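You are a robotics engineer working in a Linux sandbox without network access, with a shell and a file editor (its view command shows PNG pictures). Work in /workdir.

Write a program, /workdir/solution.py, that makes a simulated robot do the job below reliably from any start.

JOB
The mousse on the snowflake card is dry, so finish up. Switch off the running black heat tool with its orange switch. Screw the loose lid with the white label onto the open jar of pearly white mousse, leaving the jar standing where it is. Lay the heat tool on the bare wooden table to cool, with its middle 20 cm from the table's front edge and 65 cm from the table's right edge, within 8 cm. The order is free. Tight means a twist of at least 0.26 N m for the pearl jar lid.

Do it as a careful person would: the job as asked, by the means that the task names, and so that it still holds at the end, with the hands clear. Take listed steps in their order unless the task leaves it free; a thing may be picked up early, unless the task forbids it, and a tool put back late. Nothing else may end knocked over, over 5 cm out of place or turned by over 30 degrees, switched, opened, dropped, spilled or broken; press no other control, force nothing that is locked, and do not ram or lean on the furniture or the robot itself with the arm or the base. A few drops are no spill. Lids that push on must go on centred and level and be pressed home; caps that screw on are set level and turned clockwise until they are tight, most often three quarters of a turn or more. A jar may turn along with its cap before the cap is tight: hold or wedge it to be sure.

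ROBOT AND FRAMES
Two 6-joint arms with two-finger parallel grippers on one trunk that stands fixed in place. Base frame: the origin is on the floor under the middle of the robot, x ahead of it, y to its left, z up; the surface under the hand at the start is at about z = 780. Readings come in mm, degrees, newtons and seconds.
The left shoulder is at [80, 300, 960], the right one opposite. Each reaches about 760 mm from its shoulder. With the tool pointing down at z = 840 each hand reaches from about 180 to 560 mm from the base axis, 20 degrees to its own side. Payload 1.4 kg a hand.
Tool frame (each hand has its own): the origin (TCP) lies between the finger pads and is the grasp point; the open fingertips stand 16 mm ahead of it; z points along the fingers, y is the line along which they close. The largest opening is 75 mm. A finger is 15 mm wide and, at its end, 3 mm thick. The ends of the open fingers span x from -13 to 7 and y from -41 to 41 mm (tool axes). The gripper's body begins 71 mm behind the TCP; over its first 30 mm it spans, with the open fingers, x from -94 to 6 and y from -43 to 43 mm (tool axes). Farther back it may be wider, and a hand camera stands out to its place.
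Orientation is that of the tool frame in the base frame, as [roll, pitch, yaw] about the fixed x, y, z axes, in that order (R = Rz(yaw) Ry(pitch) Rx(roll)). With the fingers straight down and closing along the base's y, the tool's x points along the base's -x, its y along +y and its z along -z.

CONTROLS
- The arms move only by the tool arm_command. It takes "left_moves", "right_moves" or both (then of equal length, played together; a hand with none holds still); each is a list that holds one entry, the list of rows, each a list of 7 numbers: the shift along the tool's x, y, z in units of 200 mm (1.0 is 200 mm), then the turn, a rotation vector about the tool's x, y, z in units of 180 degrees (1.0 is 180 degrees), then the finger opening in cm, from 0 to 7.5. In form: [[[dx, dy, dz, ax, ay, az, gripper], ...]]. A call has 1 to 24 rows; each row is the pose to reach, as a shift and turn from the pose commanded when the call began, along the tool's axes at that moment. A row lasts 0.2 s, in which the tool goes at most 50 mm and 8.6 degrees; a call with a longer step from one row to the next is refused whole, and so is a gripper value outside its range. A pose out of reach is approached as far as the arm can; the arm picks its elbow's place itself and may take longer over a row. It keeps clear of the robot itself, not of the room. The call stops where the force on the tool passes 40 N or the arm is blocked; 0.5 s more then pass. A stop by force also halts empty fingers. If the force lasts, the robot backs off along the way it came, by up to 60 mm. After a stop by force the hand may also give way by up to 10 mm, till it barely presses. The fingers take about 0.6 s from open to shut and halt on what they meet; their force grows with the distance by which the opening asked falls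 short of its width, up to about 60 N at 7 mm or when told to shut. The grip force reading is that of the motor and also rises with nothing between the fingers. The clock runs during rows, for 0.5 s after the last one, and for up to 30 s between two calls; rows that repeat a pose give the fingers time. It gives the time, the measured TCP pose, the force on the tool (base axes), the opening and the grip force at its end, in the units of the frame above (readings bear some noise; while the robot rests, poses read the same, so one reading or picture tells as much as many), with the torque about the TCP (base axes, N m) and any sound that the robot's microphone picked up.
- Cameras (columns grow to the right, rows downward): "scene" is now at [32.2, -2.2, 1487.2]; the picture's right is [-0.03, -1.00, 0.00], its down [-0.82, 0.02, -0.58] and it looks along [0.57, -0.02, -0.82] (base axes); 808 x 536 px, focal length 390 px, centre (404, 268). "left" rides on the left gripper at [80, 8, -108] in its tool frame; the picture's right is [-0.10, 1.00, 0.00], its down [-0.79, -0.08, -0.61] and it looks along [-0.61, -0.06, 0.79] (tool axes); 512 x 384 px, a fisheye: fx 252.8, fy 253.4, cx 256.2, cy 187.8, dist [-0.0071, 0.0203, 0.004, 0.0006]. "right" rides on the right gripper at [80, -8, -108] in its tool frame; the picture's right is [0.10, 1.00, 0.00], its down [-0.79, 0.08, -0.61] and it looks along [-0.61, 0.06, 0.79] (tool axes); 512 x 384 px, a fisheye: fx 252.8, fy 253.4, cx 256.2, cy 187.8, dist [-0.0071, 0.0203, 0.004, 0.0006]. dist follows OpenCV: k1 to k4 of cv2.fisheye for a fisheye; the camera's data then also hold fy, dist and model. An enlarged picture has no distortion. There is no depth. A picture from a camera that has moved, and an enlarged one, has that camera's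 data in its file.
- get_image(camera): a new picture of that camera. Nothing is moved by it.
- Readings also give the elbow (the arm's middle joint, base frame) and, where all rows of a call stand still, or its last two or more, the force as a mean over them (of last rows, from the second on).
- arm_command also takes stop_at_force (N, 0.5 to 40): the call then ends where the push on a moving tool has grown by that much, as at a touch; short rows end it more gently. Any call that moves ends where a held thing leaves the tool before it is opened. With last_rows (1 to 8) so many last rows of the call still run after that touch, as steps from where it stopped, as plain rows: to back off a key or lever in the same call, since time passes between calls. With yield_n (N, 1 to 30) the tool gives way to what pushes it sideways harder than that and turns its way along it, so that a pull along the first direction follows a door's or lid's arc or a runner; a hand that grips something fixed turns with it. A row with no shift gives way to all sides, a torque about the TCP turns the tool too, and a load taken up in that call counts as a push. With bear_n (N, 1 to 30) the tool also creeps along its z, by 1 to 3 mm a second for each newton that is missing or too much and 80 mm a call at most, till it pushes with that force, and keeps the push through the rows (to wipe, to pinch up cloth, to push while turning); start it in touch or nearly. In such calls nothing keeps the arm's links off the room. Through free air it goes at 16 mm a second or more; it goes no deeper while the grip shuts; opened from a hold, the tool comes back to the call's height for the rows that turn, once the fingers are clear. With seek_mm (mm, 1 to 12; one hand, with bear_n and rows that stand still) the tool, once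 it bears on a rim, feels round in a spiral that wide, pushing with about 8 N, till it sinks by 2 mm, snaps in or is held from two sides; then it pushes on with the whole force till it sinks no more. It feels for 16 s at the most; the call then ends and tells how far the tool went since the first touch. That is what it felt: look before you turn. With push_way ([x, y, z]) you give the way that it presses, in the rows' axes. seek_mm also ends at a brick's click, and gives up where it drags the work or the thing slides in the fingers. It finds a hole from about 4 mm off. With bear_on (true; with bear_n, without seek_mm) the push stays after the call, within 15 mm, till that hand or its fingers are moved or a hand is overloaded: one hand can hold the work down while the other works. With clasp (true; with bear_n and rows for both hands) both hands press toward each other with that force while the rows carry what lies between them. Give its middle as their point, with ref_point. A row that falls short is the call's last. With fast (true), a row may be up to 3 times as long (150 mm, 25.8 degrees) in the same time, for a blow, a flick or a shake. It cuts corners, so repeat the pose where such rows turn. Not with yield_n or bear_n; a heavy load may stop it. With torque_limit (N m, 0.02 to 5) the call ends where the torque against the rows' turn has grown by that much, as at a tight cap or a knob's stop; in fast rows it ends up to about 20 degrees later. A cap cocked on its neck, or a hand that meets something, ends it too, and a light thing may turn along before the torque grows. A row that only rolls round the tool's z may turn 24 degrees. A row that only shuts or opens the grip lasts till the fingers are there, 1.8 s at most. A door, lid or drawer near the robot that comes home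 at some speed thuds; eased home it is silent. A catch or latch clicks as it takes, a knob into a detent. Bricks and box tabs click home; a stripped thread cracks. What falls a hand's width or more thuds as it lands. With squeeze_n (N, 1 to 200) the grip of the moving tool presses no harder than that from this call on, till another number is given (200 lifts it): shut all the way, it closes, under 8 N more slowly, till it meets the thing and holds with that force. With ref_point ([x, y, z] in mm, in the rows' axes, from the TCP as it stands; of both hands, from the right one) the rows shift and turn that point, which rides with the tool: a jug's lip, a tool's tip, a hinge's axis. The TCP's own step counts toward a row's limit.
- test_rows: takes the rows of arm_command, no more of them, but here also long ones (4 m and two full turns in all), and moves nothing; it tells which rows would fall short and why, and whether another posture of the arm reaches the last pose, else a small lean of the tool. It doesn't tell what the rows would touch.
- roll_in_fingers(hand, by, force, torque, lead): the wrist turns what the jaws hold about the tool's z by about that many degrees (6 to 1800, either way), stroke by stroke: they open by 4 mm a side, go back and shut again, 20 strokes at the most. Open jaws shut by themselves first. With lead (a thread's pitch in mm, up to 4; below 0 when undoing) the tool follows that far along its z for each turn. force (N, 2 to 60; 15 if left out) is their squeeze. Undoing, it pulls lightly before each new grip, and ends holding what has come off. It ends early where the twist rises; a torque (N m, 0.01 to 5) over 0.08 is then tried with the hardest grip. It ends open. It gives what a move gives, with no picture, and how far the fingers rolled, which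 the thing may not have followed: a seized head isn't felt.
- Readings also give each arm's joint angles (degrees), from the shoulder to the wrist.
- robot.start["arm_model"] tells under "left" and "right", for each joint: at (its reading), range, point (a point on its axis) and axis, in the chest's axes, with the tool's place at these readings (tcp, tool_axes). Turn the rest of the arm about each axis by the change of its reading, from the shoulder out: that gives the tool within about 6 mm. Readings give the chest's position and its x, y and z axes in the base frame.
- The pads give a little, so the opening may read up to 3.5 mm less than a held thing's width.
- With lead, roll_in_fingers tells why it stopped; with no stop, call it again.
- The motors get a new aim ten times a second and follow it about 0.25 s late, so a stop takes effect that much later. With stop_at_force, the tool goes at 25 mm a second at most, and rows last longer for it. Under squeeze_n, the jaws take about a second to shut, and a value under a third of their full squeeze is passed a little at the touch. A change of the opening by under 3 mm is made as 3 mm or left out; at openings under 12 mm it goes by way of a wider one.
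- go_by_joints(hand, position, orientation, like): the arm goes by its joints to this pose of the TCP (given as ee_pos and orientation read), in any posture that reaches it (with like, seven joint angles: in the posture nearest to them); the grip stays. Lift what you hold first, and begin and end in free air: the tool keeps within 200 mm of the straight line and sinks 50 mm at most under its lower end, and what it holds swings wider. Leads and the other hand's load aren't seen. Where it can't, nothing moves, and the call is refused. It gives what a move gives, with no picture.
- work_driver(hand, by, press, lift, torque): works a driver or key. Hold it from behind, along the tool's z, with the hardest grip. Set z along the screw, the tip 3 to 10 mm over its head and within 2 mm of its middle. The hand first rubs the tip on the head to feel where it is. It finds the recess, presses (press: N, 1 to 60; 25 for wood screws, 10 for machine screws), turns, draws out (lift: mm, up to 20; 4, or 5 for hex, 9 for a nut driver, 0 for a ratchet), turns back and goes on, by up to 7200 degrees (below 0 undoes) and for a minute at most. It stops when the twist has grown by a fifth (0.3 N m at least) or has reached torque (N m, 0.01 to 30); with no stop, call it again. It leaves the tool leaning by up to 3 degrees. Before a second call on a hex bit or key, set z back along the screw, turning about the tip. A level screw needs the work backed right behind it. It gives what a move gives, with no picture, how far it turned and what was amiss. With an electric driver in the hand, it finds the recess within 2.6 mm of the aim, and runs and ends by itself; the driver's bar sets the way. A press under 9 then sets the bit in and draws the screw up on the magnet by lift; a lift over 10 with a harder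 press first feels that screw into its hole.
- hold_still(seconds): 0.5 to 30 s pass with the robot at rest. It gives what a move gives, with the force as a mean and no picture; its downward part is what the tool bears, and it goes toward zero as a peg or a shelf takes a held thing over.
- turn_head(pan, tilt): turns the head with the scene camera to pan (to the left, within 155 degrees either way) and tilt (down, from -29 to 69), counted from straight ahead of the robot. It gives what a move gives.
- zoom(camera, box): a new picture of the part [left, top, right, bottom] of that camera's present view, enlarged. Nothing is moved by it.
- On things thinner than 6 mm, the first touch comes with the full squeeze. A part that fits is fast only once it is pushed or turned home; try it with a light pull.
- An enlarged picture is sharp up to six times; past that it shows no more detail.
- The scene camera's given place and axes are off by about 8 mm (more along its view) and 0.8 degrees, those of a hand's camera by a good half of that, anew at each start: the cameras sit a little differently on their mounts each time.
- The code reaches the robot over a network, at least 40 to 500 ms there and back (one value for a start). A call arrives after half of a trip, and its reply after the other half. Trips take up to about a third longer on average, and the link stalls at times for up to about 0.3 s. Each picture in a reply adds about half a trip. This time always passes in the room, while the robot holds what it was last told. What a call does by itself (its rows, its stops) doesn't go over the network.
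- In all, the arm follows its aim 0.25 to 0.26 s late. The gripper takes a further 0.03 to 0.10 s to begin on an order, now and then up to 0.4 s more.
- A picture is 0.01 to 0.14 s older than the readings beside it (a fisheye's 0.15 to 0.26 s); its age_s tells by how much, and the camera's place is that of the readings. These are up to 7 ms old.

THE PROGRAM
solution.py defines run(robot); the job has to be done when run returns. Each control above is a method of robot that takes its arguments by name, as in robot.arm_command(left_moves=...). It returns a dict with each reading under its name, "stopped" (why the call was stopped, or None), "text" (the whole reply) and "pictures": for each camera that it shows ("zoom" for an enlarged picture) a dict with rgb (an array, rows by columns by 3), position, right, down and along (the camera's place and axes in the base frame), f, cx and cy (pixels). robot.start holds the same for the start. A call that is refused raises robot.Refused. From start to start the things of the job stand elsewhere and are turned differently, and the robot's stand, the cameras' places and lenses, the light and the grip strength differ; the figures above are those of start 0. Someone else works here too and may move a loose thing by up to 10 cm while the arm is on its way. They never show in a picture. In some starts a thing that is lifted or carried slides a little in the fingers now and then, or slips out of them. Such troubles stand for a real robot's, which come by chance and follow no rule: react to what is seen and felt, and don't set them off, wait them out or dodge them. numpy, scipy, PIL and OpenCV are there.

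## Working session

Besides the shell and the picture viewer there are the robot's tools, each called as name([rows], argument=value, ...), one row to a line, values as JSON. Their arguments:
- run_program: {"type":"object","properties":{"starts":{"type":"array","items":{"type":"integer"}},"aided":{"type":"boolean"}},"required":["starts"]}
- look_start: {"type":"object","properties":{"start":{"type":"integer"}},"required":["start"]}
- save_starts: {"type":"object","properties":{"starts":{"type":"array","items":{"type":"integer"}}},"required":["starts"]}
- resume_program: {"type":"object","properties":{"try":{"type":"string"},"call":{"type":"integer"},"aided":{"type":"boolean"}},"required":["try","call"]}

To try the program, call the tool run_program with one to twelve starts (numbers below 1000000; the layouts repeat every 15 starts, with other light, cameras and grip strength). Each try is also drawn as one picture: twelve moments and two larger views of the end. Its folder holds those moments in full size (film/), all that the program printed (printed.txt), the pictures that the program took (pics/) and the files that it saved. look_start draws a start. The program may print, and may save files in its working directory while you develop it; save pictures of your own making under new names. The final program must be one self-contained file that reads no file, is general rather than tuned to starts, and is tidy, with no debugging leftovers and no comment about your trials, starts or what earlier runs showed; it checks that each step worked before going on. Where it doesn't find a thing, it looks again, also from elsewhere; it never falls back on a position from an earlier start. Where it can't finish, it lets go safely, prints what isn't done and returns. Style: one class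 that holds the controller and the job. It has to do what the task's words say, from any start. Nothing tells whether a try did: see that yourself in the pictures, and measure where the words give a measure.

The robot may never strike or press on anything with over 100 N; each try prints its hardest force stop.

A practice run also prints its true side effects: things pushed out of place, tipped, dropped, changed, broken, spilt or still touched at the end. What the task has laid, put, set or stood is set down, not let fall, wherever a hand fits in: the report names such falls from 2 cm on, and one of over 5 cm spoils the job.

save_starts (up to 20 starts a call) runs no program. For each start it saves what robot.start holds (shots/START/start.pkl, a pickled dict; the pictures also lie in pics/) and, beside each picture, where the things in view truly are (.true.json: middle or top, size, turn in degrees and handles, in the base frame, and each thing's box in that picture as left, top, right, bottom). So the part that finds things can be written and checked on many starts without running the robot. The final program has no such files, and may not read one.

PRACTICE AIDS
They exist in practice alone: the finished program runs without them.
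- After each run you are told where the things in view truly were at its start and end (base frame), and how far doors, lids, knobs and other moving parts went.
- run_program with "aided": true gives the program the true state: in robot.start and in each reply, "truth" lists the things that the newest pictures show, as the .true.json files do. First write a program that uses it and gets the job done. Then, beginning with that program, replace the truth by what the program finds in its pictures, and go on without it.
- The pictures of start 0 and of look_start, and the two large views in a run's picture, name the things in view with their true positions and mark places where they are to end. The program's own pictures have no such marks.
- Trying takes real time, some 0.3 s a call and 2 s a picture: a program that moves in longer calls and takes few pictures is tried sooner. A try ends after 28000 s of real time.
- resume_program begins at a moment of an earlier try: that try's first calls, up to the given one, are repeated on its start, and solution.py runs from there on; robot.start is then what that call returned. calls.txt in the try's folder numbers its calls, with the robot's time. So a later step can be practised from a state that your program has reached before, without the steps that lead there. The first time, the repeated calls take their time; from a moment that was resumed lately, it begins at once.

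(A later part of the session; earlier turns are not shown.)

View /tmp/m0.png

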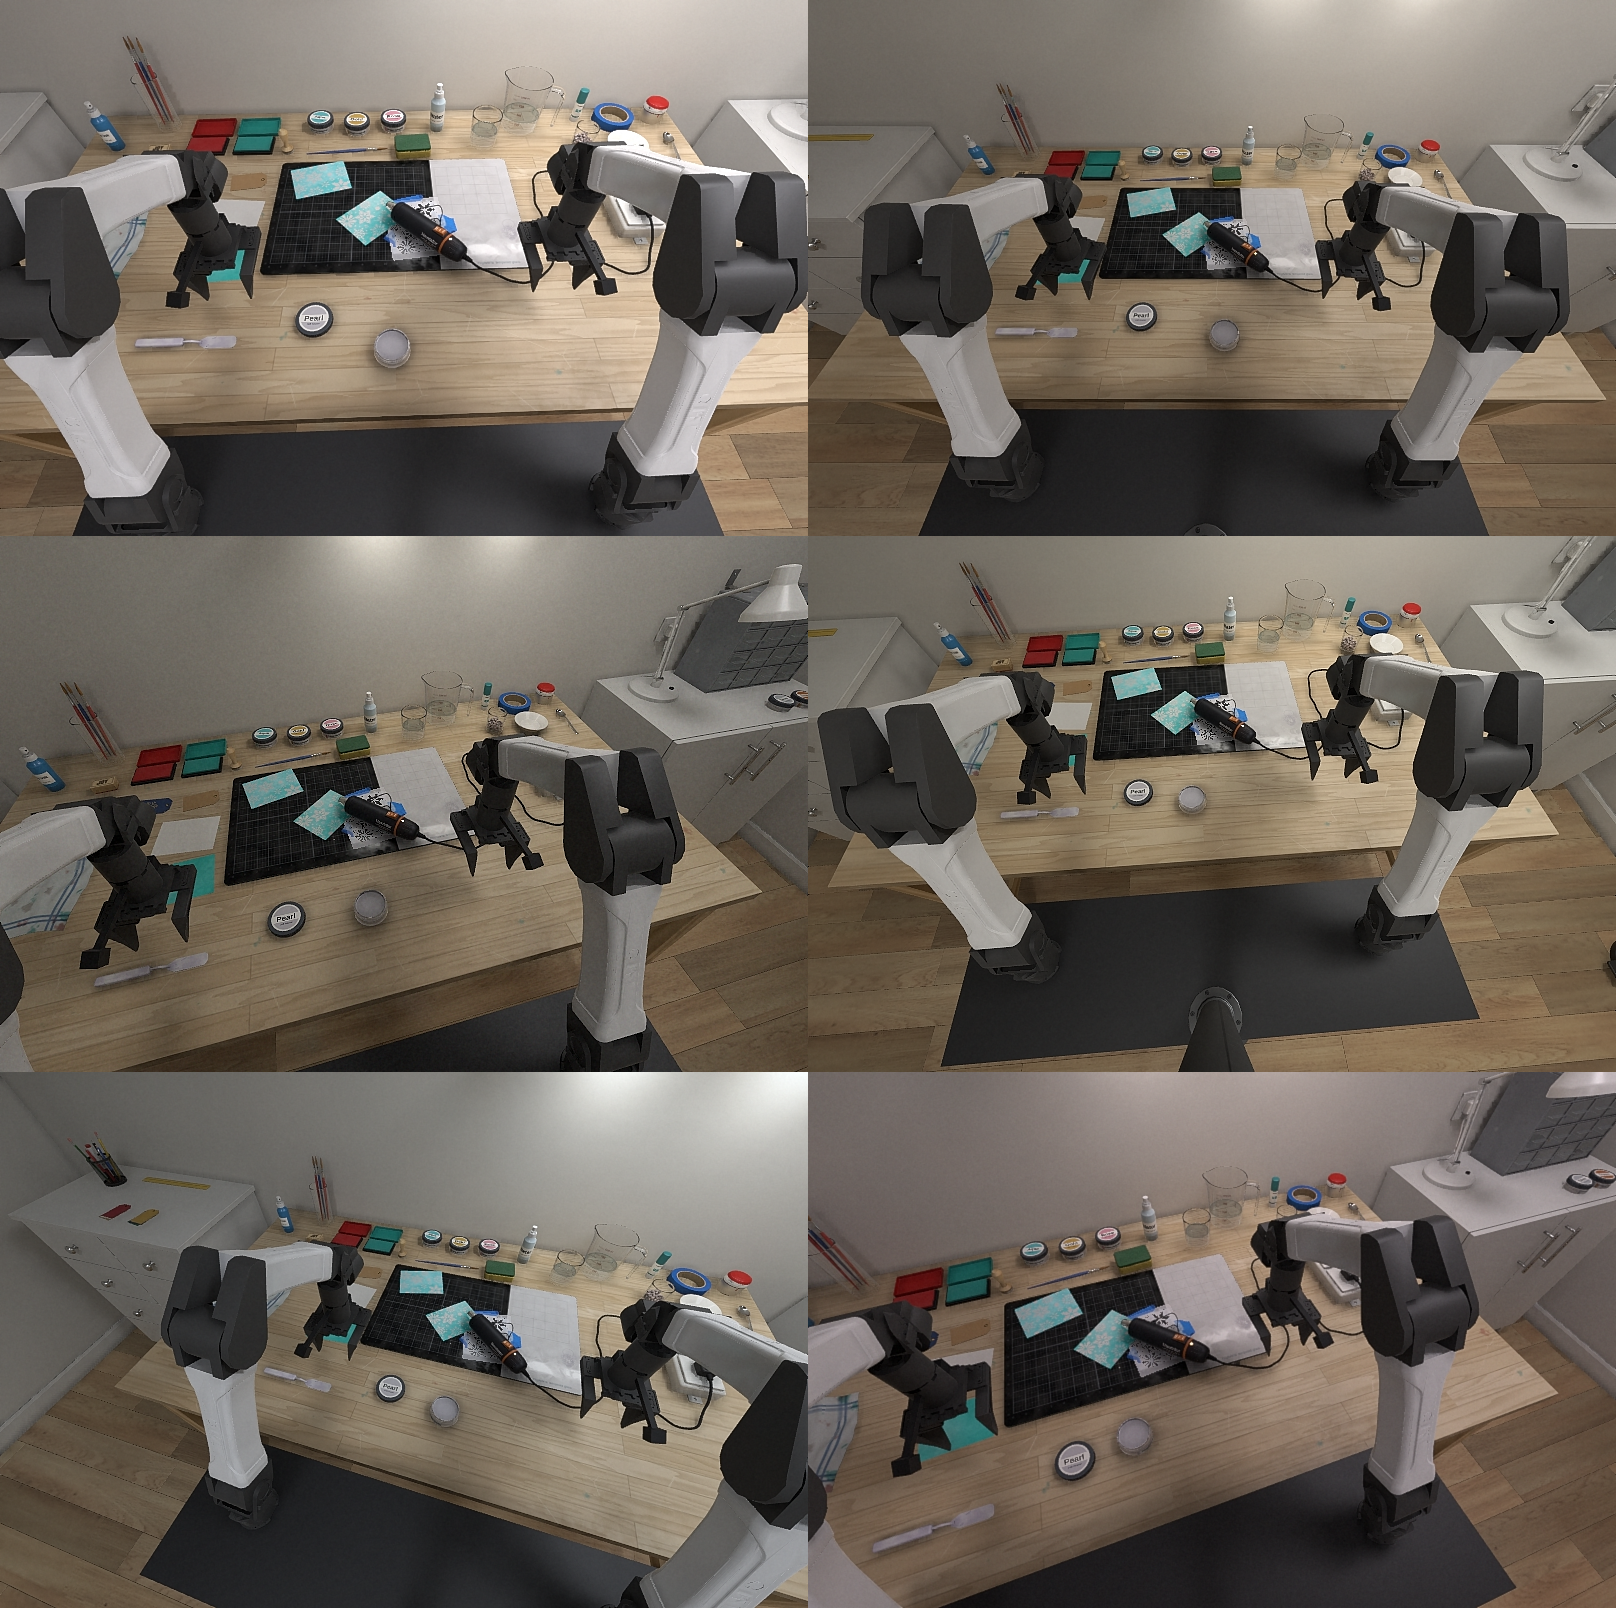

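View /tmp/m1.png

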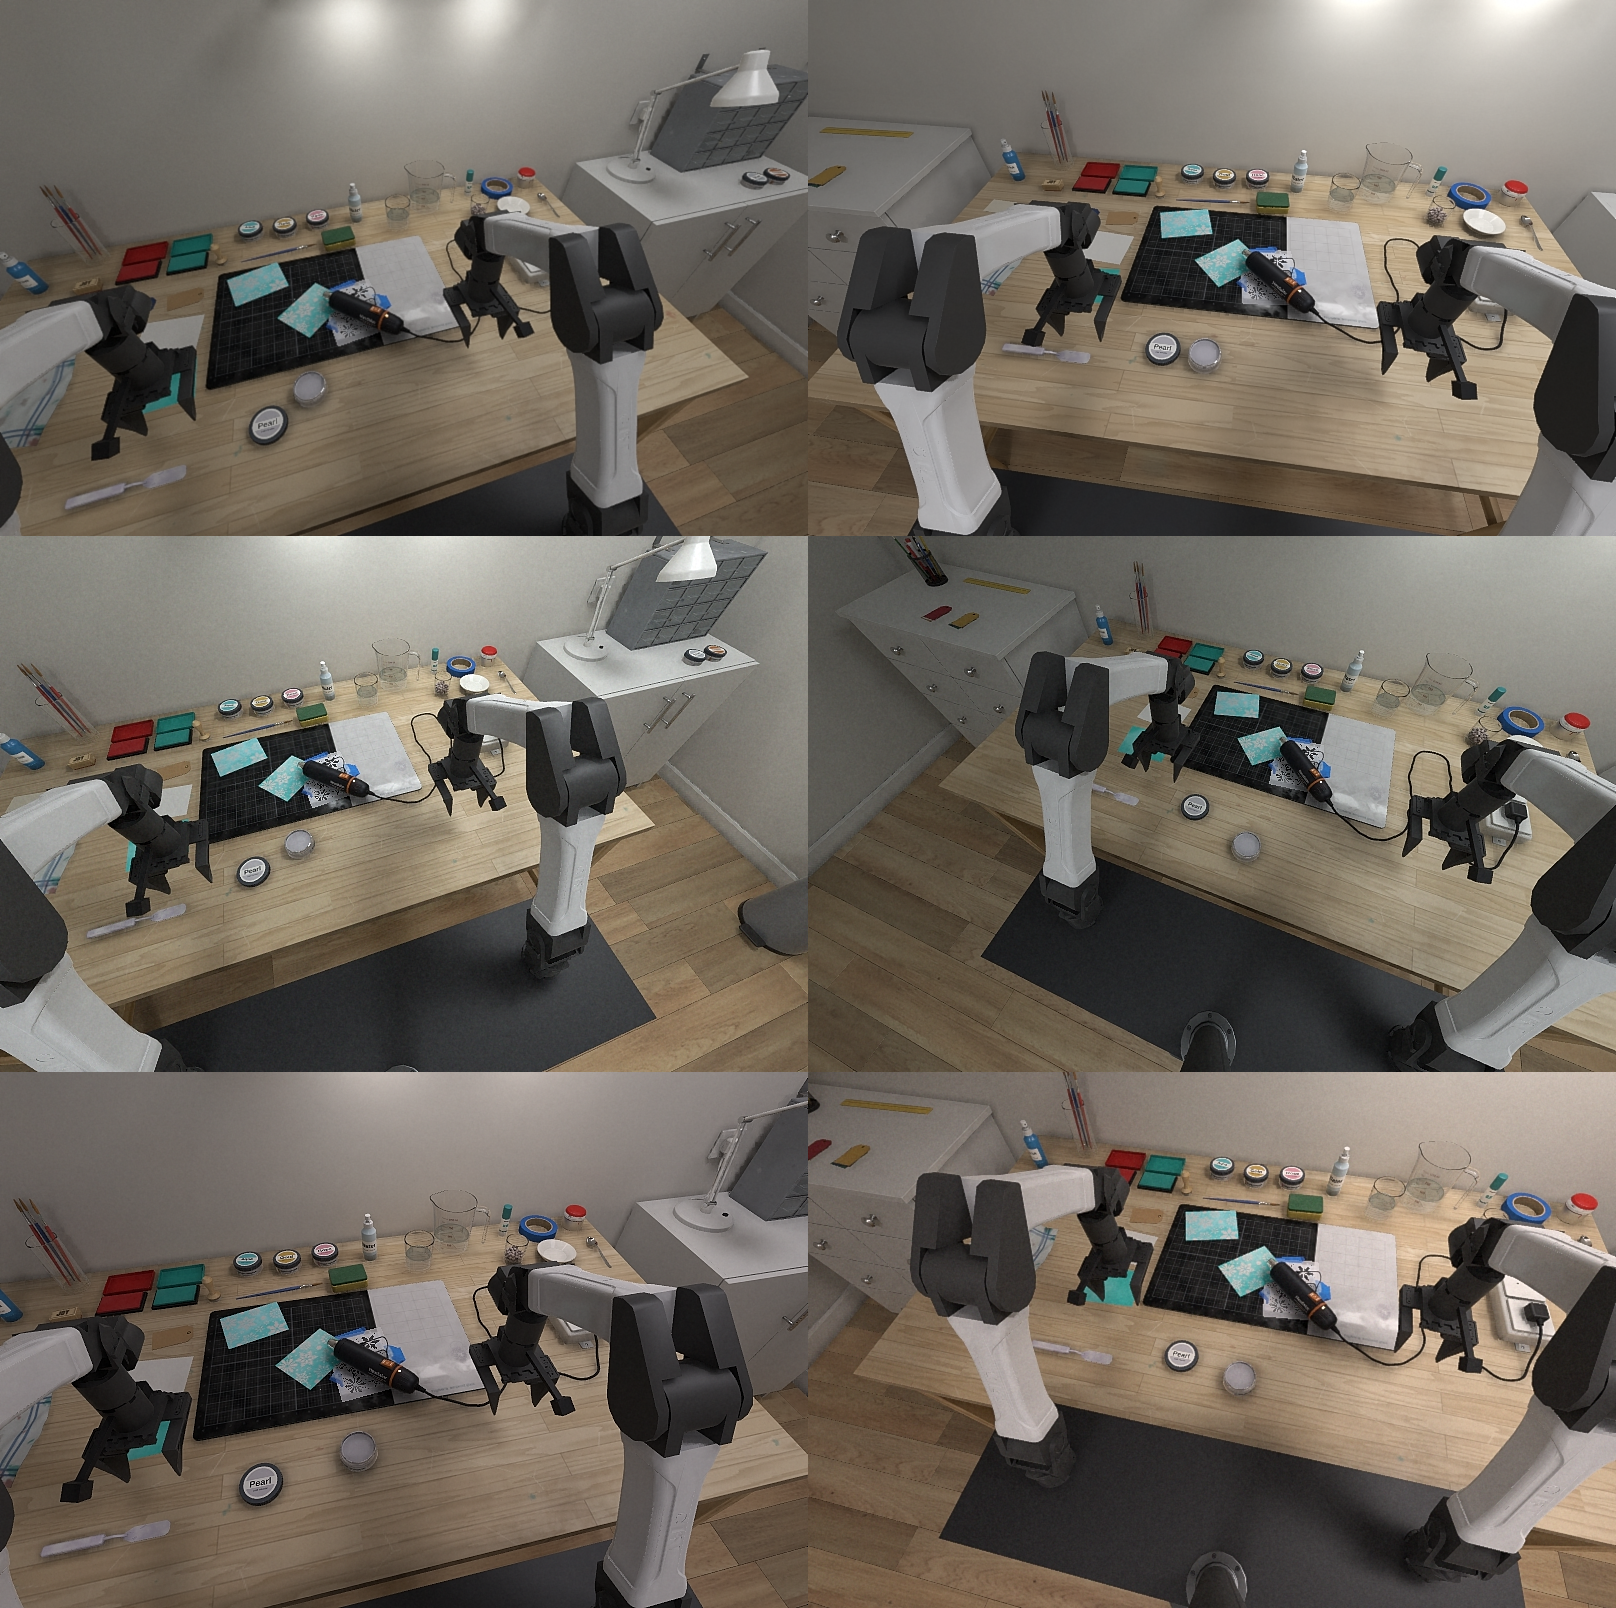

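```bash
mkdir -p /workdir/dev; cd /workdir; cat > dev/base.py <<'E'
import numpy as np, cv2, pickle
from scipy.spatial.transform import Rotation as Rot
np.set_printoptions(precision=1, suppress=True, linewidth=200)
def down(yaw=0.0):
    return Rot.from_euler('z', yaw, degrees=True).as_matrix() @ np.diag([-1., 1, -1])
class B:
    def __init__(s, robot):
        s.r = robot; s.last = robot.start; s.grip = {h: min(7.5, robot.start[h+'_grip_width']/10) for h in ('left','right')}
        s.truth = {}; s.note(robot.start); s.log=[]
    def note(s, rep):
        if 'left_ee_pos' in rep: s.last = rep
        t = rep.get('truth')
        if t:
            for x in (t['things'] if isinstance(t, dict) else t): s.truth[x['name']] = x
        return rep
    def pose(s, h):
        return np.array(s.last[h+'_ee_pos']), Rot.from_euler('xyz', s.last[h+'_orientation'], degrees=True).as_matrix()
    def show(s, h, tag=''):
        l = s.last
        print(tag, h, 't', l['clock'], l[h+'_ee_pos'], l[h+'_orientation'], 'F', l[h+'_wrist_force'], 'T', l[h+'_torque'], 'w', l[h+'_grip_width'], l[h+'_finger_force'], 'J', l[h+'_joint angles'], l['stopped'])
        extra=[x for x in l['text'].split('\n') if not any(x.startswith(k) for k in ('clock','left_','right_','chest','head pan'))]
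        if extra: print('    ', extra)
    def go(s, h, p=None, R=None, grip=None, step=30., astep=7., hold=0, **kw):
        p0, R0 = s.pose(h)
        d = np.zeros(3) if p is None else R0.T @ (np.array(p) - p0)
        a = np.zeros(3) if R is None else Rot.from_matrix(R0.T @ R).as_rotvec(degrees=True)
        return s.rel(h, d, a, grip, step, astep, hold, **kw)
    def rel(s, h, d, a=(0,0,0), grip=None, step=30., astep=7., hold=0, **kw):
        d=np.array(d,float); a=np.array(a,float)
        if grip is not None: s.grip[h] = grip
        n = int(max(1, np.ceil(np.linalg.norm(d)/step), np.ceil(np.linalg.norm(a)/astep)))
        n = min(n, 24-hold)
        rows = [list(d*k/n/200)+list(a*k/n/180)+[s.grip[h]] for k in range(1, n+1)]
        rows += [rows[-1]]*hold
        return s.note(s.r.arm_command(**{h+'_moves': [[[float(v) for v in r] for r in rows]]}, **kw))
    def proj(s, pic, P):
        d = np.atleast_2d(P) - np.array(pic['position'])
        x, y, z = d@np.array(pic['right']), d@np.array(pic['down']), d@np.array(pic['along'])
        return np.stack([pic['cx']+pic['f']*x/z, pic['cy']+pic['f']*y/z], -1)
E
cat > dev/e1.py <<'E'
def run(robot):
    b = B(robot)
    print(robot.start.keys())
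    sc = robot.start['pictures']['scene']
    for n, r in (('heat tool', 60), ('heat tool switch', 25), ('pearl jar lid', 35), ('pearl mousse jar', 35)):
        u, v = b.proj(sc, b.truth[n]['centre'])[0]
        rep = robot.zoom(camera='scene', box=[int(u-r), int(v-r), int(u+r), int(v+r)])
        print(rep.keys(), rep['text'], {k: (v if k != 'rgb' else v.shape) for k, v in rep['pictures']['zoom'].items()})
    rep = b.note(robot.hold_still(seconds=1)); print(rep['text'], rep.keys())
    lid = np.array(b.truth['pearl jar lid']['centre']); sw = np.array(b.truth['heat tool switch']['centre'])
    rep = b.go('left', lid+[0, 0, 80], down(0)); b.show('left'); print(rep['text'], rep['pictures'].keys())
    b.go('left', lid+[0, 0, 80], down(0)); b.show('left')
    b.go('left', lid+[0, 0, 35], down(0)); b.show('left')
    robot.zoom(camera='left', box=[130, 60, 390, 255])
    b.go('right', sw+[0, 0, 90], down(45)); b.show('right')
    b.go('right', sw+[0, 0, 90], down(45)); b.show('right')
    b.go('right', sw+[0, 0, 45], down(45)); b.show('right')
    robot.zoom(camera='right', box=[130, 60, 390, 255])
    robot.zoom(camera='right', box=[200, 100, 310, 200])
    b.go('right', grip=0); b.show('right')
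    robot.zoom(camera='right', box=[130, 60, 390, 255])
    robot.get_image(camera='scene')
E
cat dev/base.py dev/e1.py > solution.py
```

```text
(no output)
```

run_program(starts=[0], aided=true)

```text
start 0: the program ran to its end; ended at 12 s after 17 calls; force stops 0; side effects: none; picture: runs/002_start0/film.png
truly, at the start (base frame, mm): heat tool switch middle [567.0, -103.0, 841.0], turned to 14.0 degrees (shut 0.0, open 14.0); pearl mousse jar middle [322.0, 6.0, 795.0], turned 79.0 degrees; heat tool middle [591.0, -78.0, 813.0], turned 45.0 degrees; craft table middle [652.0, 0.0, 390.0], turned -90.0 degrees; pearl jar lid middle [390.0, 160.0, 787.0], turned -90.0 degrees; craft spatula middle [350.0, 404.0, 786.0], turned -90.0 degrees; plain teal card middle [545.0, 385.0, 780.0], its own corners [[486.0, 451.0, 780.0], [496.0, 311.0, 780.0], [604.0, 319.0, 780.0], [594.0, 459.0, 780.0]], 100% lying open; heat tool cord middle [605.0, -409.0, 788.0]; right tape strip middle [633.0, -132.0, 789.0], turned -90.0 degrees; wire stand middle [632.0, -102.0, 813.0], turned to 0.0 degrees (shut 0.0, open 65.0); white card middle [680.0, 390.0, 780.0], its own corners [[632.0, 464.0, 780.0], [620.0, 325.0, 780.0], [728.0, 316.0, 780.0], [740.0, 455.0, 780.0]], 100% lying open; snowflake stencil middle [627.0, -57.0, 787.0], turned -84.0 degrees; left tape strip middle [593.0, 4.0, 789.0], turned -90.0 degrees; heat tool plug middle [630.0, -575.0, 828.0], turned -90.0 degrees; teal snowflake card middle [662.0, 46.0, 787.0], its own corners [[575.0, 62.0, 787.0], [668.0, -43.0, 788.0], [748.0, 29.0, 787.0], [656.0, 134.0, 787.0]], 100% lying open; far tape strip middle [713.0, -35.0, 789.0], turned -90.0 degrees
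truly, at the end (base frame, mm): heat tool switch middle [567.0, -103.0, 841.0], turned to 14.0 degrees (shut 0.0, open 14.0); pearl mousse jar middle [322.0, 6.0, 795.0], turned 79.0 degrees; heat tool middle [591.0, -78.0, 813.0], turned 45.0 degrees; craft table middle [652.0, 0.0, 390.0], turned -90.0 degrees; pearl jar lid middle [390.0, 160.0, 787.0], turned -90.0 degrees; wire stand middle [632.0, -102.0, 813.0], turned to 0.0 degrees (shut 0.0, open 65.0); right tape strip middle [633.0, -132.0, 789.0], turned -90.0 degrees; snowflake stencil middle [627.0, -57.0, 787.0], turned -84.0 degrees; left tape strip middle [593.0, 4.0, 789.0], turned -90.0 degrees; far tape strip middle [713.0, -35.0, 789.0], turned -90.0 degrees; glass craft mat middle [683.0, -9.0, 783.0], turned -90.0 degrees; plain teal card middle [545.0, 385.0, 780.0], its own corners [[486.0, 451.0, 780.0], [496.0, 311.0, 780.0], [604.0, 319.0, 780.0], [594.0, 459.0, 780.0]], 100% lying open; heat tool cord middle [605.0, -409.0, 788.0]; craft spatula middle [350.0, 404.0, 786.0], turned -90.0 degrees; teal snowflake card middle [662.0, 46.0, 787.0], its own corners [[575.0, 62.0, 787.0], [668.0, -43.0, 788.0], [748.0, 29.0, 787.0], [656.0, 134.0, 787.0]], 100% lying open; white card middle [680.0, 390.0, 780.0], its own corners [[632.0, 464.0, 780.0], [620.0, 325.0, 780.0], [728.0, 316.0, 780.0], [740.0, 455.0, 780.0]], 100% lying open
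truly, parts that move: heat tool switch turns from 0 (shut) to 14 (open) degrees: 14 at the start, 14 to 14 on the way, 14 at the end; wire stand turns from 0 (shut) to 65 (open) degrees: 0 at the start, 0 to 0 on the way, 0 at the end
_grip_width: 75.1
left_finger_force: 0.0
left_joint angles: [20.3, 31.0, 0.0, 90.6, 58.3, 89.6, 20.1]
left_elbow: [205.9, 245.9, 1185.9]
right_ee_pos: [398.1, -297.2, 884.4]
right_orientation: [179.7, 0.3, -179.5]
right_wrist_force: [-0.2, -0.4, 0.2]
right_torque: [0.0, 0.01, 0.04]
right_grip_width: 75.1
right_finger_force: 0.0
right_joint angles: [0.3, 26.7, 0.0, 93.3, 59.6, 89.7, -0.2]
right_elbow: [198.9, -299.0, 1196.1]
left joints allow a turn about the tool's z of: [140.0, -100.0]
chest position: [0.1, -0.1, 960.1]
chest axes: [[1.0, 0.0, 0.0], [0.0, 1.0, 0.0], [0.0, 0.0, 1.0]]
head pan, tilt: [-1.6, 54.9] dict_keys([])
 left t 4.9 [391.3, 160.6, 866.3] [179.9, 0.1, -179.8] F [-7.8, 2.9, -1.2] T [-0.05, 0.0, -0.05] w 75.1 0.1 J [20.4, 32.0, 0.0, 89.6, 58.3, 90.2, 20.6] None
     ["left joints allow a turn about the tool's z of: [140.0, -100.0]"]
 left t 6.0 [393.6, 158.2, 826.2] [-179.9, 0.6, -179.8] F [0.4, 0.3, 2.0] T [-0.02, 0.06, -0.05] w 75.1 0.1 J [20.6, 35.5, 0.0, 93.7, 50.3, 90.1, 20.8] None
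     ["left joints allow a turn about the tool's z of: [140.0, -100.0]"]
 right t 8.0 [503.5, -182.8, 909.1] [-179.8, 2.7, -153.9] F [-12.5, -3.7, -3.8] T [0.11, -0.34, -0.03] w 75.1 0.0 J [15.7, 57.9, 0.0, 34.3, 85.2, 89.7, -10.4] None
     ['right hand out of reach, approached as far as the arm can: row 6 (row 6: joint 4 at its end (1 is at the shoulder); short by 23.0 mm and 4.0 degrees)', "right joints allow a turn about the tool's z of: [130.0, -110.0]"]
 right t 8.8 [510.3, -180.3, 912.4] [-179.5, 4.3, -153.8] F [-7.3, -2.5, -3.2] T [0.14, -0.43, -0.05] w 75.1 0.1 J [15.8, 58.5, 0.0, 32.0, 85.1, 89.7, -10.4] None
     ['right hand out of reach, approached as far as the arm can: row 1 (row 1: joint 4 at its end (1 is at the shoulder); short by 26.0 mm and 4.0 degrees)', "right joints allow a turn about the tool's z of: [130.0, -110.0]"]
 right t 9.7 [507.4, -178.2, 908.5] [-179.6, 3.5, -152.8] F [6.3, 2.6, 1.1] T [0.05, -0.26, -0.06] w 75.1 0.0 J [16.2, 58.7, 0.0, 32.7, 85.1, 89.8, -11.0] None
     ['right hand out of reach, approached as far as the arm can: row 1 (row 1: joint 4 at its end (1 is at the shoulder); short by 22.0 mm and 4.0 degrees)', "right joints allow a turn about the tool's z of: [130.0, -110.0]"]
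 right t 11.3 [507.9, -178.2, 908.8] [-179.5, 3.6, -152.8] F [-6.1, -2.2, -2.2] T [0.13, -0.33, -0.05] w 0.0 41.6 J [16.2, 58.8, 0.0, 32.5, 85.1, 89.8, -11.0] None
     ["right joints allow a turn about the tool's z of: [130.0, -110.0]"]
```

```bash
cd /workdir; ls runs/002_start0 runs/002_start0/pics; head -c 5000 runs/002_start0/printed.txt; cat runs/002_start0/calls.txt | cut -c1-200
```

```text
runs/002_start0:
calls.txt
film
film.png
pics
printed.txt
solution.py

runs/002_start0/pics:
000_left.json
000_left.png
000_right.json
000_right.png
000_scene.json
000_scene.png
001_zoom.json
001_zoom.png
002_zoom.json
002_zoom.png
003_zoom.json
003_zoom.png
004_zoom.json
004_zoom.png
010_zoom.json
010_zoom.png
014_zoom.json
014_zoom.png
015_zoom.json
015_zoom.png
018_zoom.json
018_zoom.png
019_scene.json
019_scene.png
dict_keys(['stopped', 'text', 'clock', 'left_ee_pos', 'left_orientation', 'left_wrist_force', 'left_torque', 'left_grip_width', 'left_finger_force', 'left_joint angles', 'left_elbow', 'right_ee_pos', 'right_orientation', 'right_wrist_force', 'right_torque', 'right_grip_width', 'right_finger_force', 'right_joint angles', 'right_elbow', 'chest position', 'chest axes', 'head pan, tilt', 'truth', 'pictures', 'arm_model'])
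dict_keys(['stopped', 'text', '4.47 times; it has an f, cx and cy of its own', 'truth', 'pictures']) 4.47 times; it has an f, cx and cy of its own {'position': array([  32.2,   -2.2, 1487.2]), 'right': array([-0., -1.,  0.]), 'down': array([-0.8,  0. , -0.6]), 'along': array([ 0.6, -0. , -0.8]), 'f': 1740.3, 'cx': 287.9, 'cy': 410.9, 'age_s': 0.026, 'rgb': (536, 808, 3)}
dict_keys(['stopped', 'text', '10.72 times; it has an f, cx and cy of its own', 'truth', 'pictures']) 10.72 times; it has an f, cx and cy of its own {'position': array([  32.2,   -2.2, 1487.2]), 'right': array([-0., -1.,  0.]), 'down': array([-0.8,  0. , -0.6]), 'along': array([ 0.6, -0. , -0.8]), 'f': 4176.7, 'cx': -14.1, 'cy': 611.0, 'age_s': 0.022, 'rgb': (536, 808, 3)}
dict_keys(['stopped', 'text', '7.66 times; it has an f, cx and cy of its own', 'truth', 'pictures']) 7.66 times; it has an f, cx and cy of its own {'position': array([  32.2,   -2.2, 1487.2]), 'right': array([-0., -1.,  0.]), 'down': array([-0.8,  0. , -0.6]), 'along': array([ 0.6, -0. , -0.8]), 'f': 2983.3, 'cx': 1070.2, 'cy': -168.5, 'age_s': 0.031, 'rgb': (536, 808, 3)}
dict_keys(['stopped', 'text', '7.66 times; it has an f, cx and cy of its own', 'truth', 'pictures']) 7.66 times; it has an f, cx and cy of its own {'position': array([  32.2,   -2.2, 1487.2]), 'right': array([-0., -1.,  0.]), 'down': array([-0.8,  0. , -0.6]), 'along': array([ 0.6, -0. , -0.8]), 'f': 2983.3, 'cx': 472.9, 'cy': -382.9, 'age_s': 0.031, 'rgb': (536, 808, 3)}
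clock: 2.5
left_ee_pos: [397.3, 298.6, 884.8]
left_orientation: [-179.6, 0.1, 179.6]
left_wrist_force: [0.0, 0.2, -0.2]
left_mean force: [0.17, 0.0, 0.11]
left_torque: [0.0, -0.01, -0.02]
left_grip_width: 75.1
left_finger_force: 0.0
left_joint angles: [0.1, 26.7, 0.0, 93.3, 59.9, 89.6, -0.3]
left_elbow: [199.0, 300.0, 1195.8]
right_ee_pos: [398.1, -297.2, 884.4]
right_orientation: [179.7, 0.3, -179.4]
right_wrist_force: [0.4, -0.1, -0.3]
right_mean force: [0.08, 0.05, -0.12]
right_torque: [-0.02, -0.01, 0.03]
right_grip_width: 75.1
right_finger_force: 0.1
right_joint angles: [0.3, 26.7, 0.0, 93.3, 59.6, 89.7, -0.2]
right_elbow: [198.9, -299.0, 1196.1]
chest position: [0.1, -0.1, 960.1]
chest axes: [[1.0, 0.0, 0.0], [0.0, 1.0, 0.0], [0.0, 0.0, 1.0]]
head pan, tilt: [-1.6, 54.9] dict_keys(['stopped', 'text', 'clock', 'left_ee_pos', 'left_orientation', 'left_wrist_force', 'left_mean force', 'left_torque', 'left_grip_width', 'left_finger_force', 'left_joint angles', 'left_elbow', 'right_ee_pos', 'right_orientation', 'right_wrist_force', 'right_mean force', 'right_torque', 'right_grip_width', 'right_finger_force', 'right_joint angles', 'right_elbow', 'chest position', 'chest axes', 'head pan, tilt', 'truth', 'pictures'])
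 left t 4.1 [387.6, 161.3, 869.3] [-179.5, 0.0, 179.8] F [-7.7, 2.9, -1.0] T [-0.06, -0.02, -0.05] w 75.1 0.0 J [20.3, 31.0, 0.0, 90.6, 58.3, 89.6, 20.1] None
     ["left joints allow a turn about the tool's z of: [140.0, -100.0]"]
clock: 4.1
left_ee_pos: [387.6, 161.3, 869.3]
left_orientation: [-179.5, 0.0, 179.8]
left_wrist_force: [-7.7, 2.9, -1.0]
left_torque: [-0.06, -0.02, -0.05]
left_grip_width: 75.1
left_finger_force: 0.0
left_joint angles: [20.3, 31.0, 0.0, 90.6, 58.3, 89.6, 20.1]
left_elbow: [205.9, 245.9, 1185.9]
right_ee_pos: [398.1, -297.2, 884.4]
right_orientation: [179.7, 0.3, -179.5]
right_wrist_force: [-0.2, -0.4, 0.2]
right_torque: [0.0, 0.01, 0.04]
right_grip_width: 75.1
right_finger_force: 0.0
right_joint angles: [0.3, 26.7, 0.0, 93.3, 59.6, 89.7, -0.2]
right_elbow: [198.9, -299.0, 1196.1]
left joints allow a turn about the tool's z of: [140.0, -100.0]
chest position: [0.1, -0.1, 960.1]
chest axes: [[1.0, 0.0, 0.0], [0.0, 1.0, 0.0], [0.0, 0.0, 1.0]]
head pan, tilt: [-1.6, 54.9] dict_keys([])
 left t 4.9 [391.3, 160.6, 866.3] [179.9, 0.1, -179.8] F [-7.8, 2.9, -1.2] T [-0.05, 0.0, -0.05] w 75.1 0.1 J [20.4, 32.0, 0.0, 89.6, 58.3, 90.2, 20.6] None
     ["left joints allow a turn about the tool's z of: [140.0, -100.0]"]
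 left t 6.0 [393.6, 158.2, 826.2] [-179.9, 0.6, -179.8] F [0.4, 0.3, 2.0] T [-0.02, 0.06, -0.05] w 75.1 0.1 J [20.6, 35.5, 0.0, 93.7, 50.3, 90.1, 20.8] None
     ["left joints allow a turn about the tool's z of: [140.0, -100.0]"]
 right t 8.0 [503.5, -182.8, 909.1] [-179.8, 2.7, -153.9] F [-12.5, -3.7, -3.8] T [0.11, -0.34, -0.03] w 75.1 0.0 J [15.7, 57.9, 0.0, 34.3, 85.2, 89.7, -10.4] None
     ['right hand out of reach, approached as far as the arm can: row 6 (row 6: joint 4 at its end (1 is at the shoulder); short by 23.0 mm and 4.0 degrees)', "right joints allow a turn about1 0.1 s zoom
2 0.3 s zoom
3 0.6 s zoom
4 0.8 s zoom
5 2.5 s hold_still
6 4.1 s arm_command
7 4.9 s arm_command
8 6.0 s arm_command
9 6.1 s zoom
10 8.0 s arm_command
11 8.8 s arm_command
12 9.7 s arm_command
13 9.8 s zoom
14 10.0 s zoom
15 11.3 s arm_command
16 11.5 s zoom
17 11.7 s get_image
```

```bash
cd /workdir; cat > dev/mont.py <<'E'
import sys,cv2,numpy as np
def mont(files,out,cols=2,w=808,label=True):
    ims=[]
    for f in files:
        im=cv2.imread(f) if isinstance(f,str) else f
        h=int(im.shape[0]*w/im.shape[1]); im=cv2.resize(im,(w,h),interpolation=cv2.INTER_CUBIC if w>im.shape[1] else cv2.INTER_AREA)
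        if label and isinstance(f,str): cv2.putText(im,'/'.join(f.split('/')[-3:]).replace('/pics',''),(4,14),0,0.45,(0,255,255),1)
        ims.append(im)
    H=max(i.shape[0] for i in ims)
    ims=[np.vstack([i,np.zeros((H-i.shape[0],w,3),np.uint8)]) for i in ims]
    while len(ims)%cols: ims.append(ims[0]*0)
    cv2.imwrite(out,np.vstack([np.hstack(ims[i:i+cols]) for i in range(0,len(ims),cols)]))
if __name__=='__main__':
    mont(sys.argv[4:],sys.argv[1],int(sys.argv[2]),int(sys.argv[3]))
E
P=runs/002_start0/pics; python3 dev/mont.py /tmp/m.png 2 700 $P/00[1-4]_zoom.png $P/01[048]_zoom.png $P/019_scene.png
```

```text
(no output)
```

View /tmp/m.png

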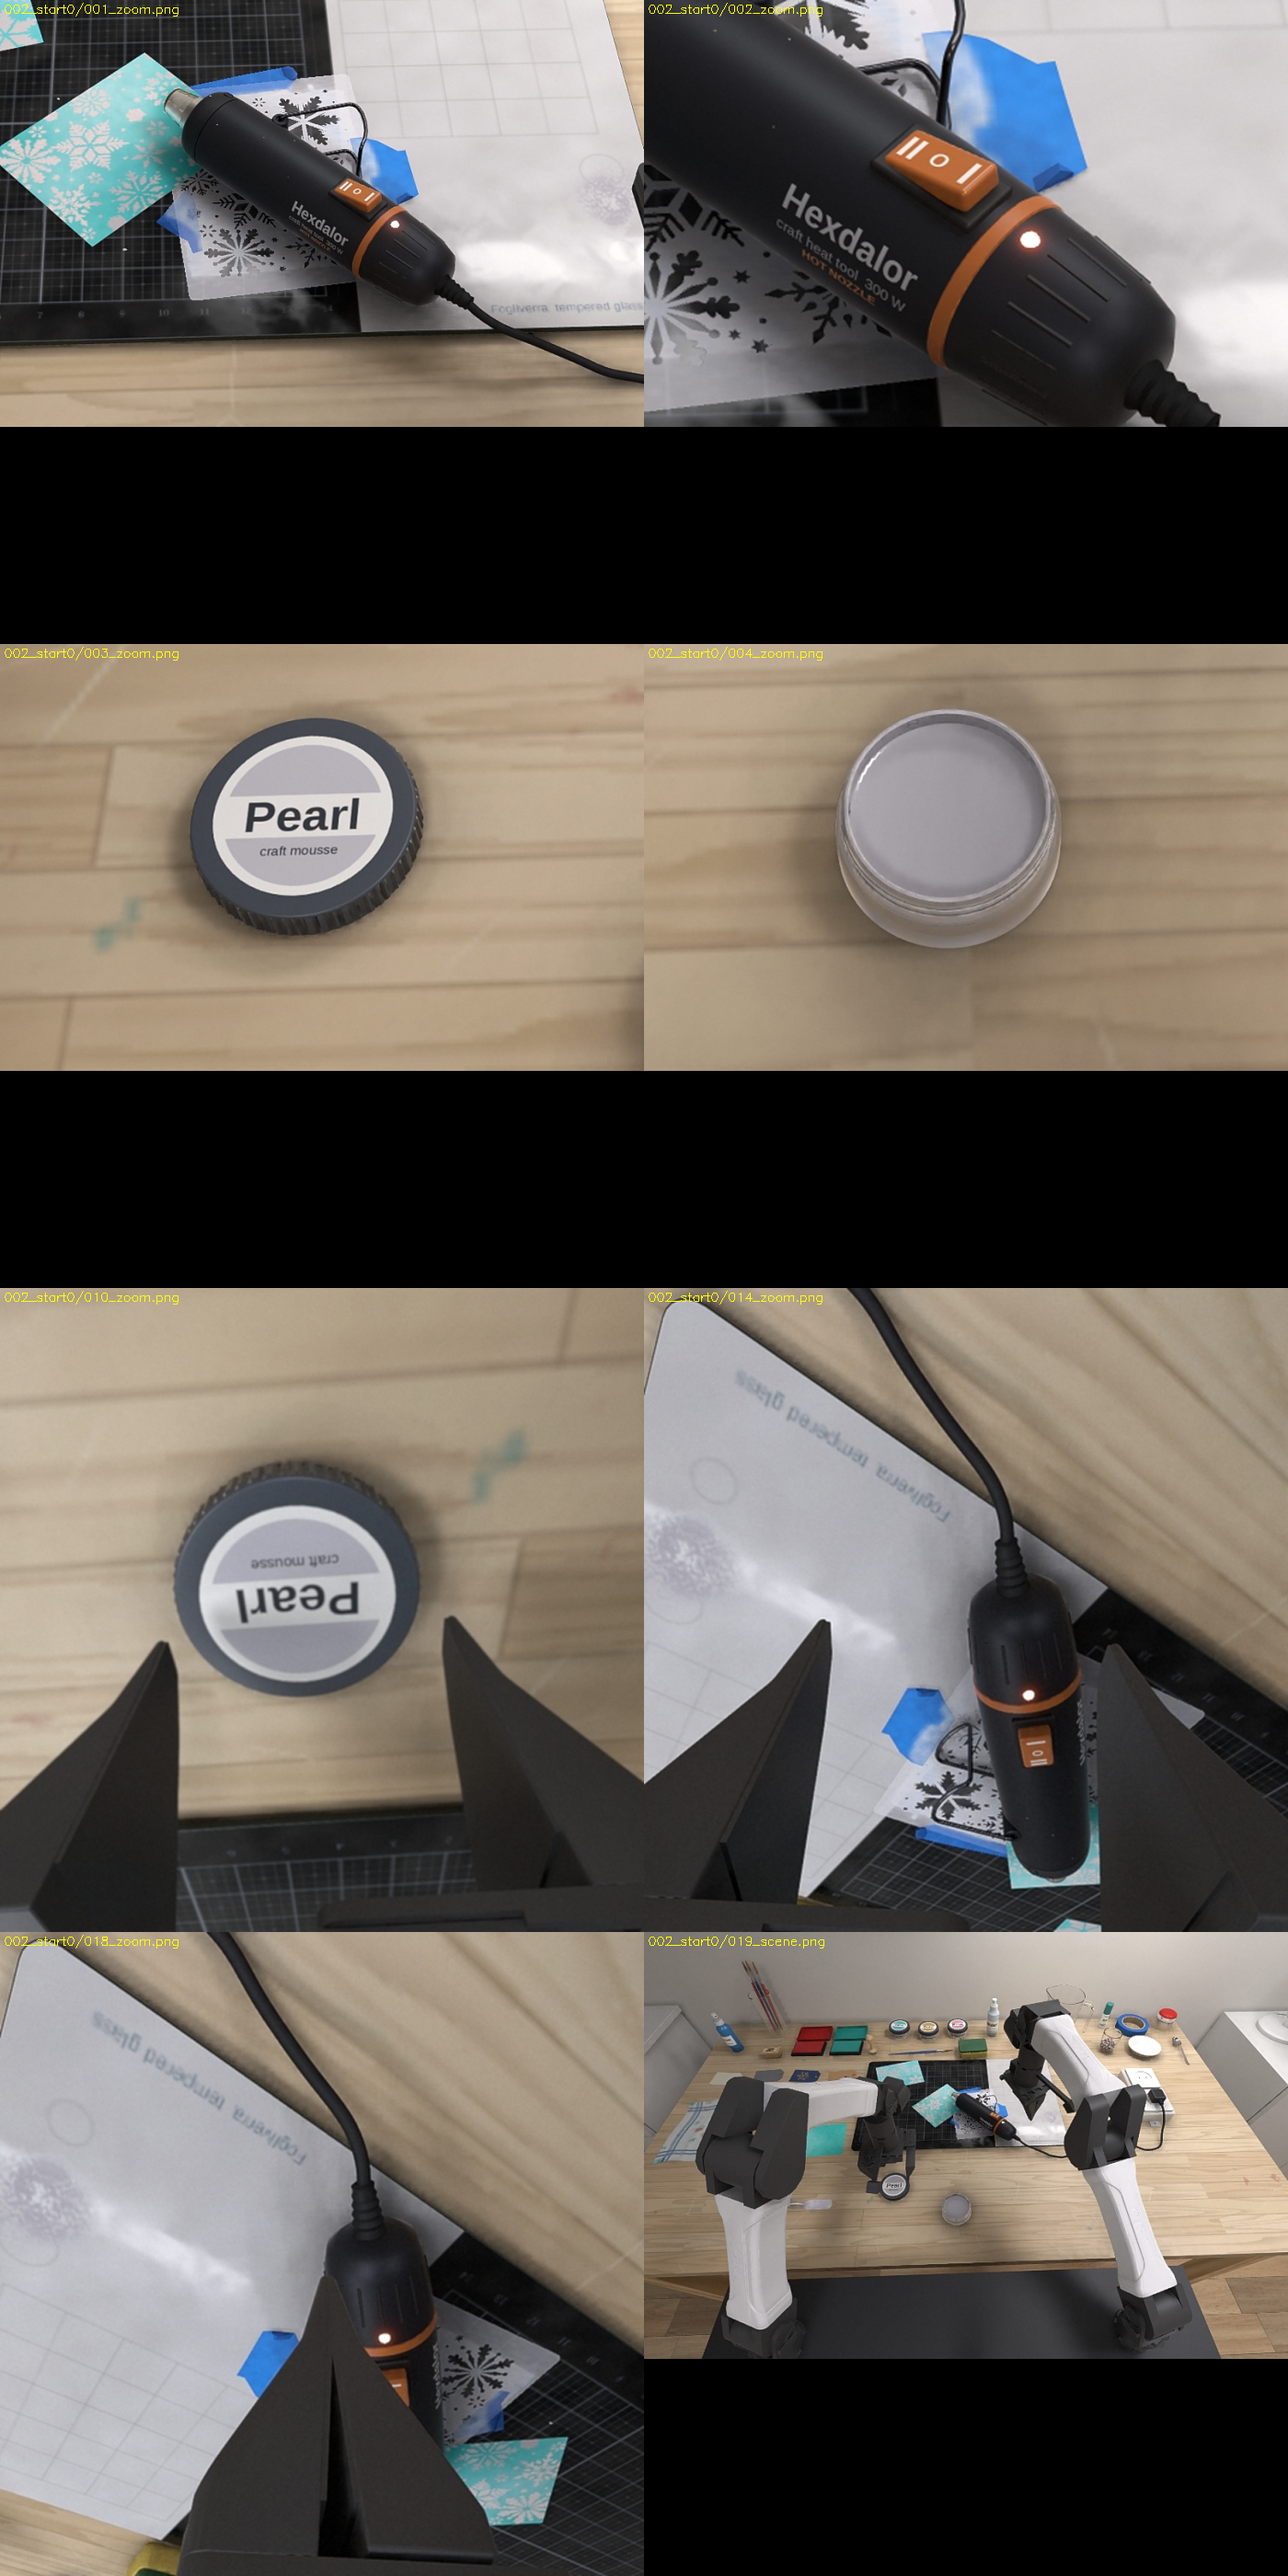

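```bash
cd /workdir; cat > dev/kin.py <<'E'
import numpy as np
from scipy.spatial.transform import Rotation as Rot
IDX=[0,1,3,4,5,6]
class Kin:
    def __init__(s, model, chest):
        s.at=np.array(model['at'])[IDX]; s.rng=np.array(model['range'])[IDX]
        s.pt=np.array(model['point'])[IDX]+chest; ax=np.array(model['axis'])[IDX]; s.ax=ax/np.linalg.norm(ax,axis=1)[:,None]
        s.tcp=np.array(model['tcp'])+chest; s.R=Rot.from_matrix(np.array(model['tool_axes']).T).as_matrix()
    def fk(s,q,jac=False):
        R=np.eye(3); t=np.zeros(3); A=[];P=[]
        for a,p,d in zip(s.ax,s.pt,np.radians(q-s.at)):
            A.append(R@a); P.append(R@p+t)
            Q=Rot.from_rotvec(a*d).as_matrix(); t=t+R@(p-Q@p); R=R@Q
        p=R@s.tcp+t
        if not jac: return p,R@s.R
        A=np.array(A);P=np.array(P)
        return p,R@s.R,np.vstack([np.cross(A,p-P).T,A.T])
    def ik(s,p,R,q=None):
        q=s.at.copy() if q is None else np.array(q,float)
        for _ in range(60):
            p0,R0,J=s.fk(q,True)
            e=np.r_[p-p0,200*Rot.from_matrix(R@R0.T).as_rotvec()]; J=J*np.r_[1,1,1,200,200,200][:,None]
            if np.linalg.norm(e)<1e-3: break
            dq=np.degrees(np.linalg.solve(J.T@J+4*np.eye(6),J.T@e)); q=q+dq/max(1,np.abs(dq).max()/15)
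        return q,np.linalg.norm(e)
    def margin(s,q): return np.minimum(q-s.rng[:,0],s.rng[:,1]-q)
E
cat > dev/vis.py <<'E'
import numpy as np, cv2, json
from scipy.optimize import least_squares
from scipy.ndimage import map_coordinates, gaussian_filter
from scipy.spatial.transform import Rotation as Rot
def load(f):
    d=json.load(open(f.replace('.png','.json'))); d['rgb']=cv2.imread(f)[:,:,::-1].copy(); return d
def axes(pic): return Rot.from_matrix(np.array([pic['right'],pic['down'],pic['along']]).T).as_matrix()
def proj(pic,P):
    c=(np.asarray(P,float)-pic['position'])@axes(pic)
    return np.stack([pic['cx']+pic['f']*c[...,0]/c[...,2],pic['cy']+pic['f']*c[...,1]/c[...,2]],-1)
def rays(pic,uv):
    uv=np.asarray(uv,float)
    c=np.stack([(uv[...,0]-pic['cx'])/pic['f'],(uv[...,1]-pic['cy'])/pic['f'],np.ones(uv.shape[:-1])],-1)
    return c@axes(pic).T
def hit(pic,uv,p,n=(0,0,1)):
    r=rays(pic,uv); n=np.array(n,float); o=np.array(pic['position'])
    return o+r*(((np.array(p)-o)@n)/(r@n))[...,None]
def basis(n):
    a=np.cross([0,1,0],n); a/=np.linalg.norm(a); return a,np.cross(n,a)
def sample(img,uv): return map_coordinates(img,[uv[...,1]-.5,uv[...,0]-.5],order=1,mode='nearest')
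def find_label(pic,rad):
    g=pic['rgb'].astype(np.float32); best=None
    blue=cv2.GaussianBlur(g[...,2],(0,0),1.0)
    for th in range(40,220,10):
        m=(blue>th).astype(np.uint8)
        cs,_=cv2.findContours(m,cv2.RETR_LIST,cv2.CHAIN_APPROX_NONE)
        for c in cs:
            if len(c)<150: continue
            c=cv2.convexHull(c) if False else c
            e=cv2.fitEllipse(c); a=np.pi*e[1][0]*e[1][1]/4
            if abs(cv2.contourArea(c)/a-1)>0.01 or e[1][0]<0.5*e[1][1]: continue
            pts=c[:,0].astype(float); ctr=pts.mean(0)
            ins=sample(blue,ctr+(pts-ctr)*0.96).mean(); out=sample(blue,ctr+(pts-ctr)*1.1).mean()
            if ins<1.4*out: continue
            if best is None or a>best[0]: best=(a,pts+.5)
    if best is None: return None
    P=hit(pic,best[1],[0,0,793]); c=P.mean(0); r=np.linalg.norm(P-c,axis=1).mean()
    o=np.array(pic['position']); return o+(c-o)*rad/r
def fit_circle(pic,c,n,rad,sign=-1,spans=(3,1.5,1.0),free=True):
    g=gaussian_filter(pic['rgb'].astype(np.float32).mean(2),0.8)
    th=np.linspace(0,2*np.pi,240,endpoint=False); n=np.array(n,float); c=np.array(c,float)
    for sp in spans:
        a,b=basis(n); d=np.cos(th)[:,None]*a+np.sin(th)[:,None]*b
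        rr=rad+np.linspace(-sp,sp,61)
        v=sample(g,proj(pic,c+d[:,None]*rr[None,:,None]))
        gr=gaussian_filter(sign*np.gradient(v,axis=1),(0,2)); k=gr.argmax(1); pk=gr.max(1)
        w=np.clip(gr-0.5*pk[:,None],0,None)*(np.abs(np.arange(61)-k[:,None])<15); r=(w*rr).sum(1)/(w.sum(1)+1e-9)
        ok=(pk>0.5*np.percentile(pk,80))&(k>2)&(k<58)
        uv=proj(pic,c+d*r[:,None])[ok]
        def nn(x):
            m=n+(x[3]*a+x[4]*b)/30*free; return m/np.linalg.norm(m)
        def res(x): return np.linalg.norm(hit(pic,uv,x[:3],nn(x))-x[:3],axis=1)-rad
        s=least_squares(res,np.r_[c,0,0],loss='cauchy',f_scale=0.1); c,n=s.x[:3],nn(s.x)
    return c,n,np.median(np.abs(s.fun)),ok.mean()
E
cat > /tmp/a.py <<'E'
import sys; sys.path.insert(0,'/workdir/dev')
from vis import *; from kin import *; import pickle
np.set_printoptions(precision=3,suppress=True,linewidth=200)
for f in ['003','010']:
    p=load(f'runs/002_start0/pics/{f}_zoom.png'); print({k:v for k,v in p.items() if k!='rgb'})
    c=find_label(p,28); print(c); print(fit_circle(p,c,[0,0,1],28))
st=pickle.load(open('shots/0/start.pkl','rb'))
k=Kin(st['arm_model']['right'],np.array(st['chest position']))
print(k.fk(np.array([15.7, 57.9, 34.3, 85.2, 89.7, -10.4]))[0])
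np.set_printoptions(precision=0)
def T(yaw,lean): return Rot.from_euler('z',yaw,degrees=True).as_matrix()@Rot.from_euler('y',-lean,degrees=True).as_matrix()@np.diag([-1.,1,-1])
for P in ([617,-53,860],[617,-53,920],[641,-28,815],[641,-28,900],[641,-128,815],[641,-128,900],[591,-78,815],[591,-78,900],[541,-78,900]):
    for lean in (0,10,15,20,25,30,40):
        q,e=k.ik(np.array(P,float),T(45,lean))
        if e<1 and k.margin(q).min()>4: print(P,lean,q); break
E
python3 /tmp/a.py
```

```text
{'position': [32.2, -2.2, 1487.2], 'right': [-0.0284, -0.9996, 0.0], 'down': [-0.8177, 0.0232, -0.5751], 'along': [0.5749, -0.0163, -0.8181], 'f': 2983.3, 'cx': 1070.2, 'cy': -168.5, 'age_s': 0.031}
[384.447 158.839 827.779]
(array([388.205, 160.448, 821.259]), array([-0.006, -0.004,  1.   ]), np.float64(0.01663666765408678), np.float64(1.0))
{'position': [311.2, 167.3, 932.8], 'right': [0.0945, 0.9956, 0.0006], 'down': [0.7813, -0.0745, 0.6196], 'along': [0.6169, -0.0581, -0.7849], 'f': 409.8, 'cx': 246.7, 'cy': 320.5, 'age_s': 0.157}
[380.478 156.918 802.278]
(array([382.687, 157.047, 801.025]), array([-0.001,  0.029,  1.   ]), np.float64(0.012668537573365057), np.float64(0.9875))
[ 503.327 -182.86   908.903]
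[617, -53, 860] 40 [ 21.  59.  50.  33.  75. -19.]
[617, -53, 920] 40 [ 21.  60.  35.  48.  75. -19.]
[641, -28, 815] 40 [ 23.  76.  28.  39.  76. -18.]
[641, -128, 815] 40 [ 13.  62.  54.  29.  70. -26.]
[641, -128, 900] 40 [ 13.  60.  38.  46.  70. -26.]
[591, -78, 815] 25 [ 21.  69.  36.  52.  80. -22.]
[591, -78, 900] 30 [ 21.  61.  33.  58.  78. -21.]
[541, -78, 900] 20 [ 24.  57.  38.  66.  83. -20.]
```

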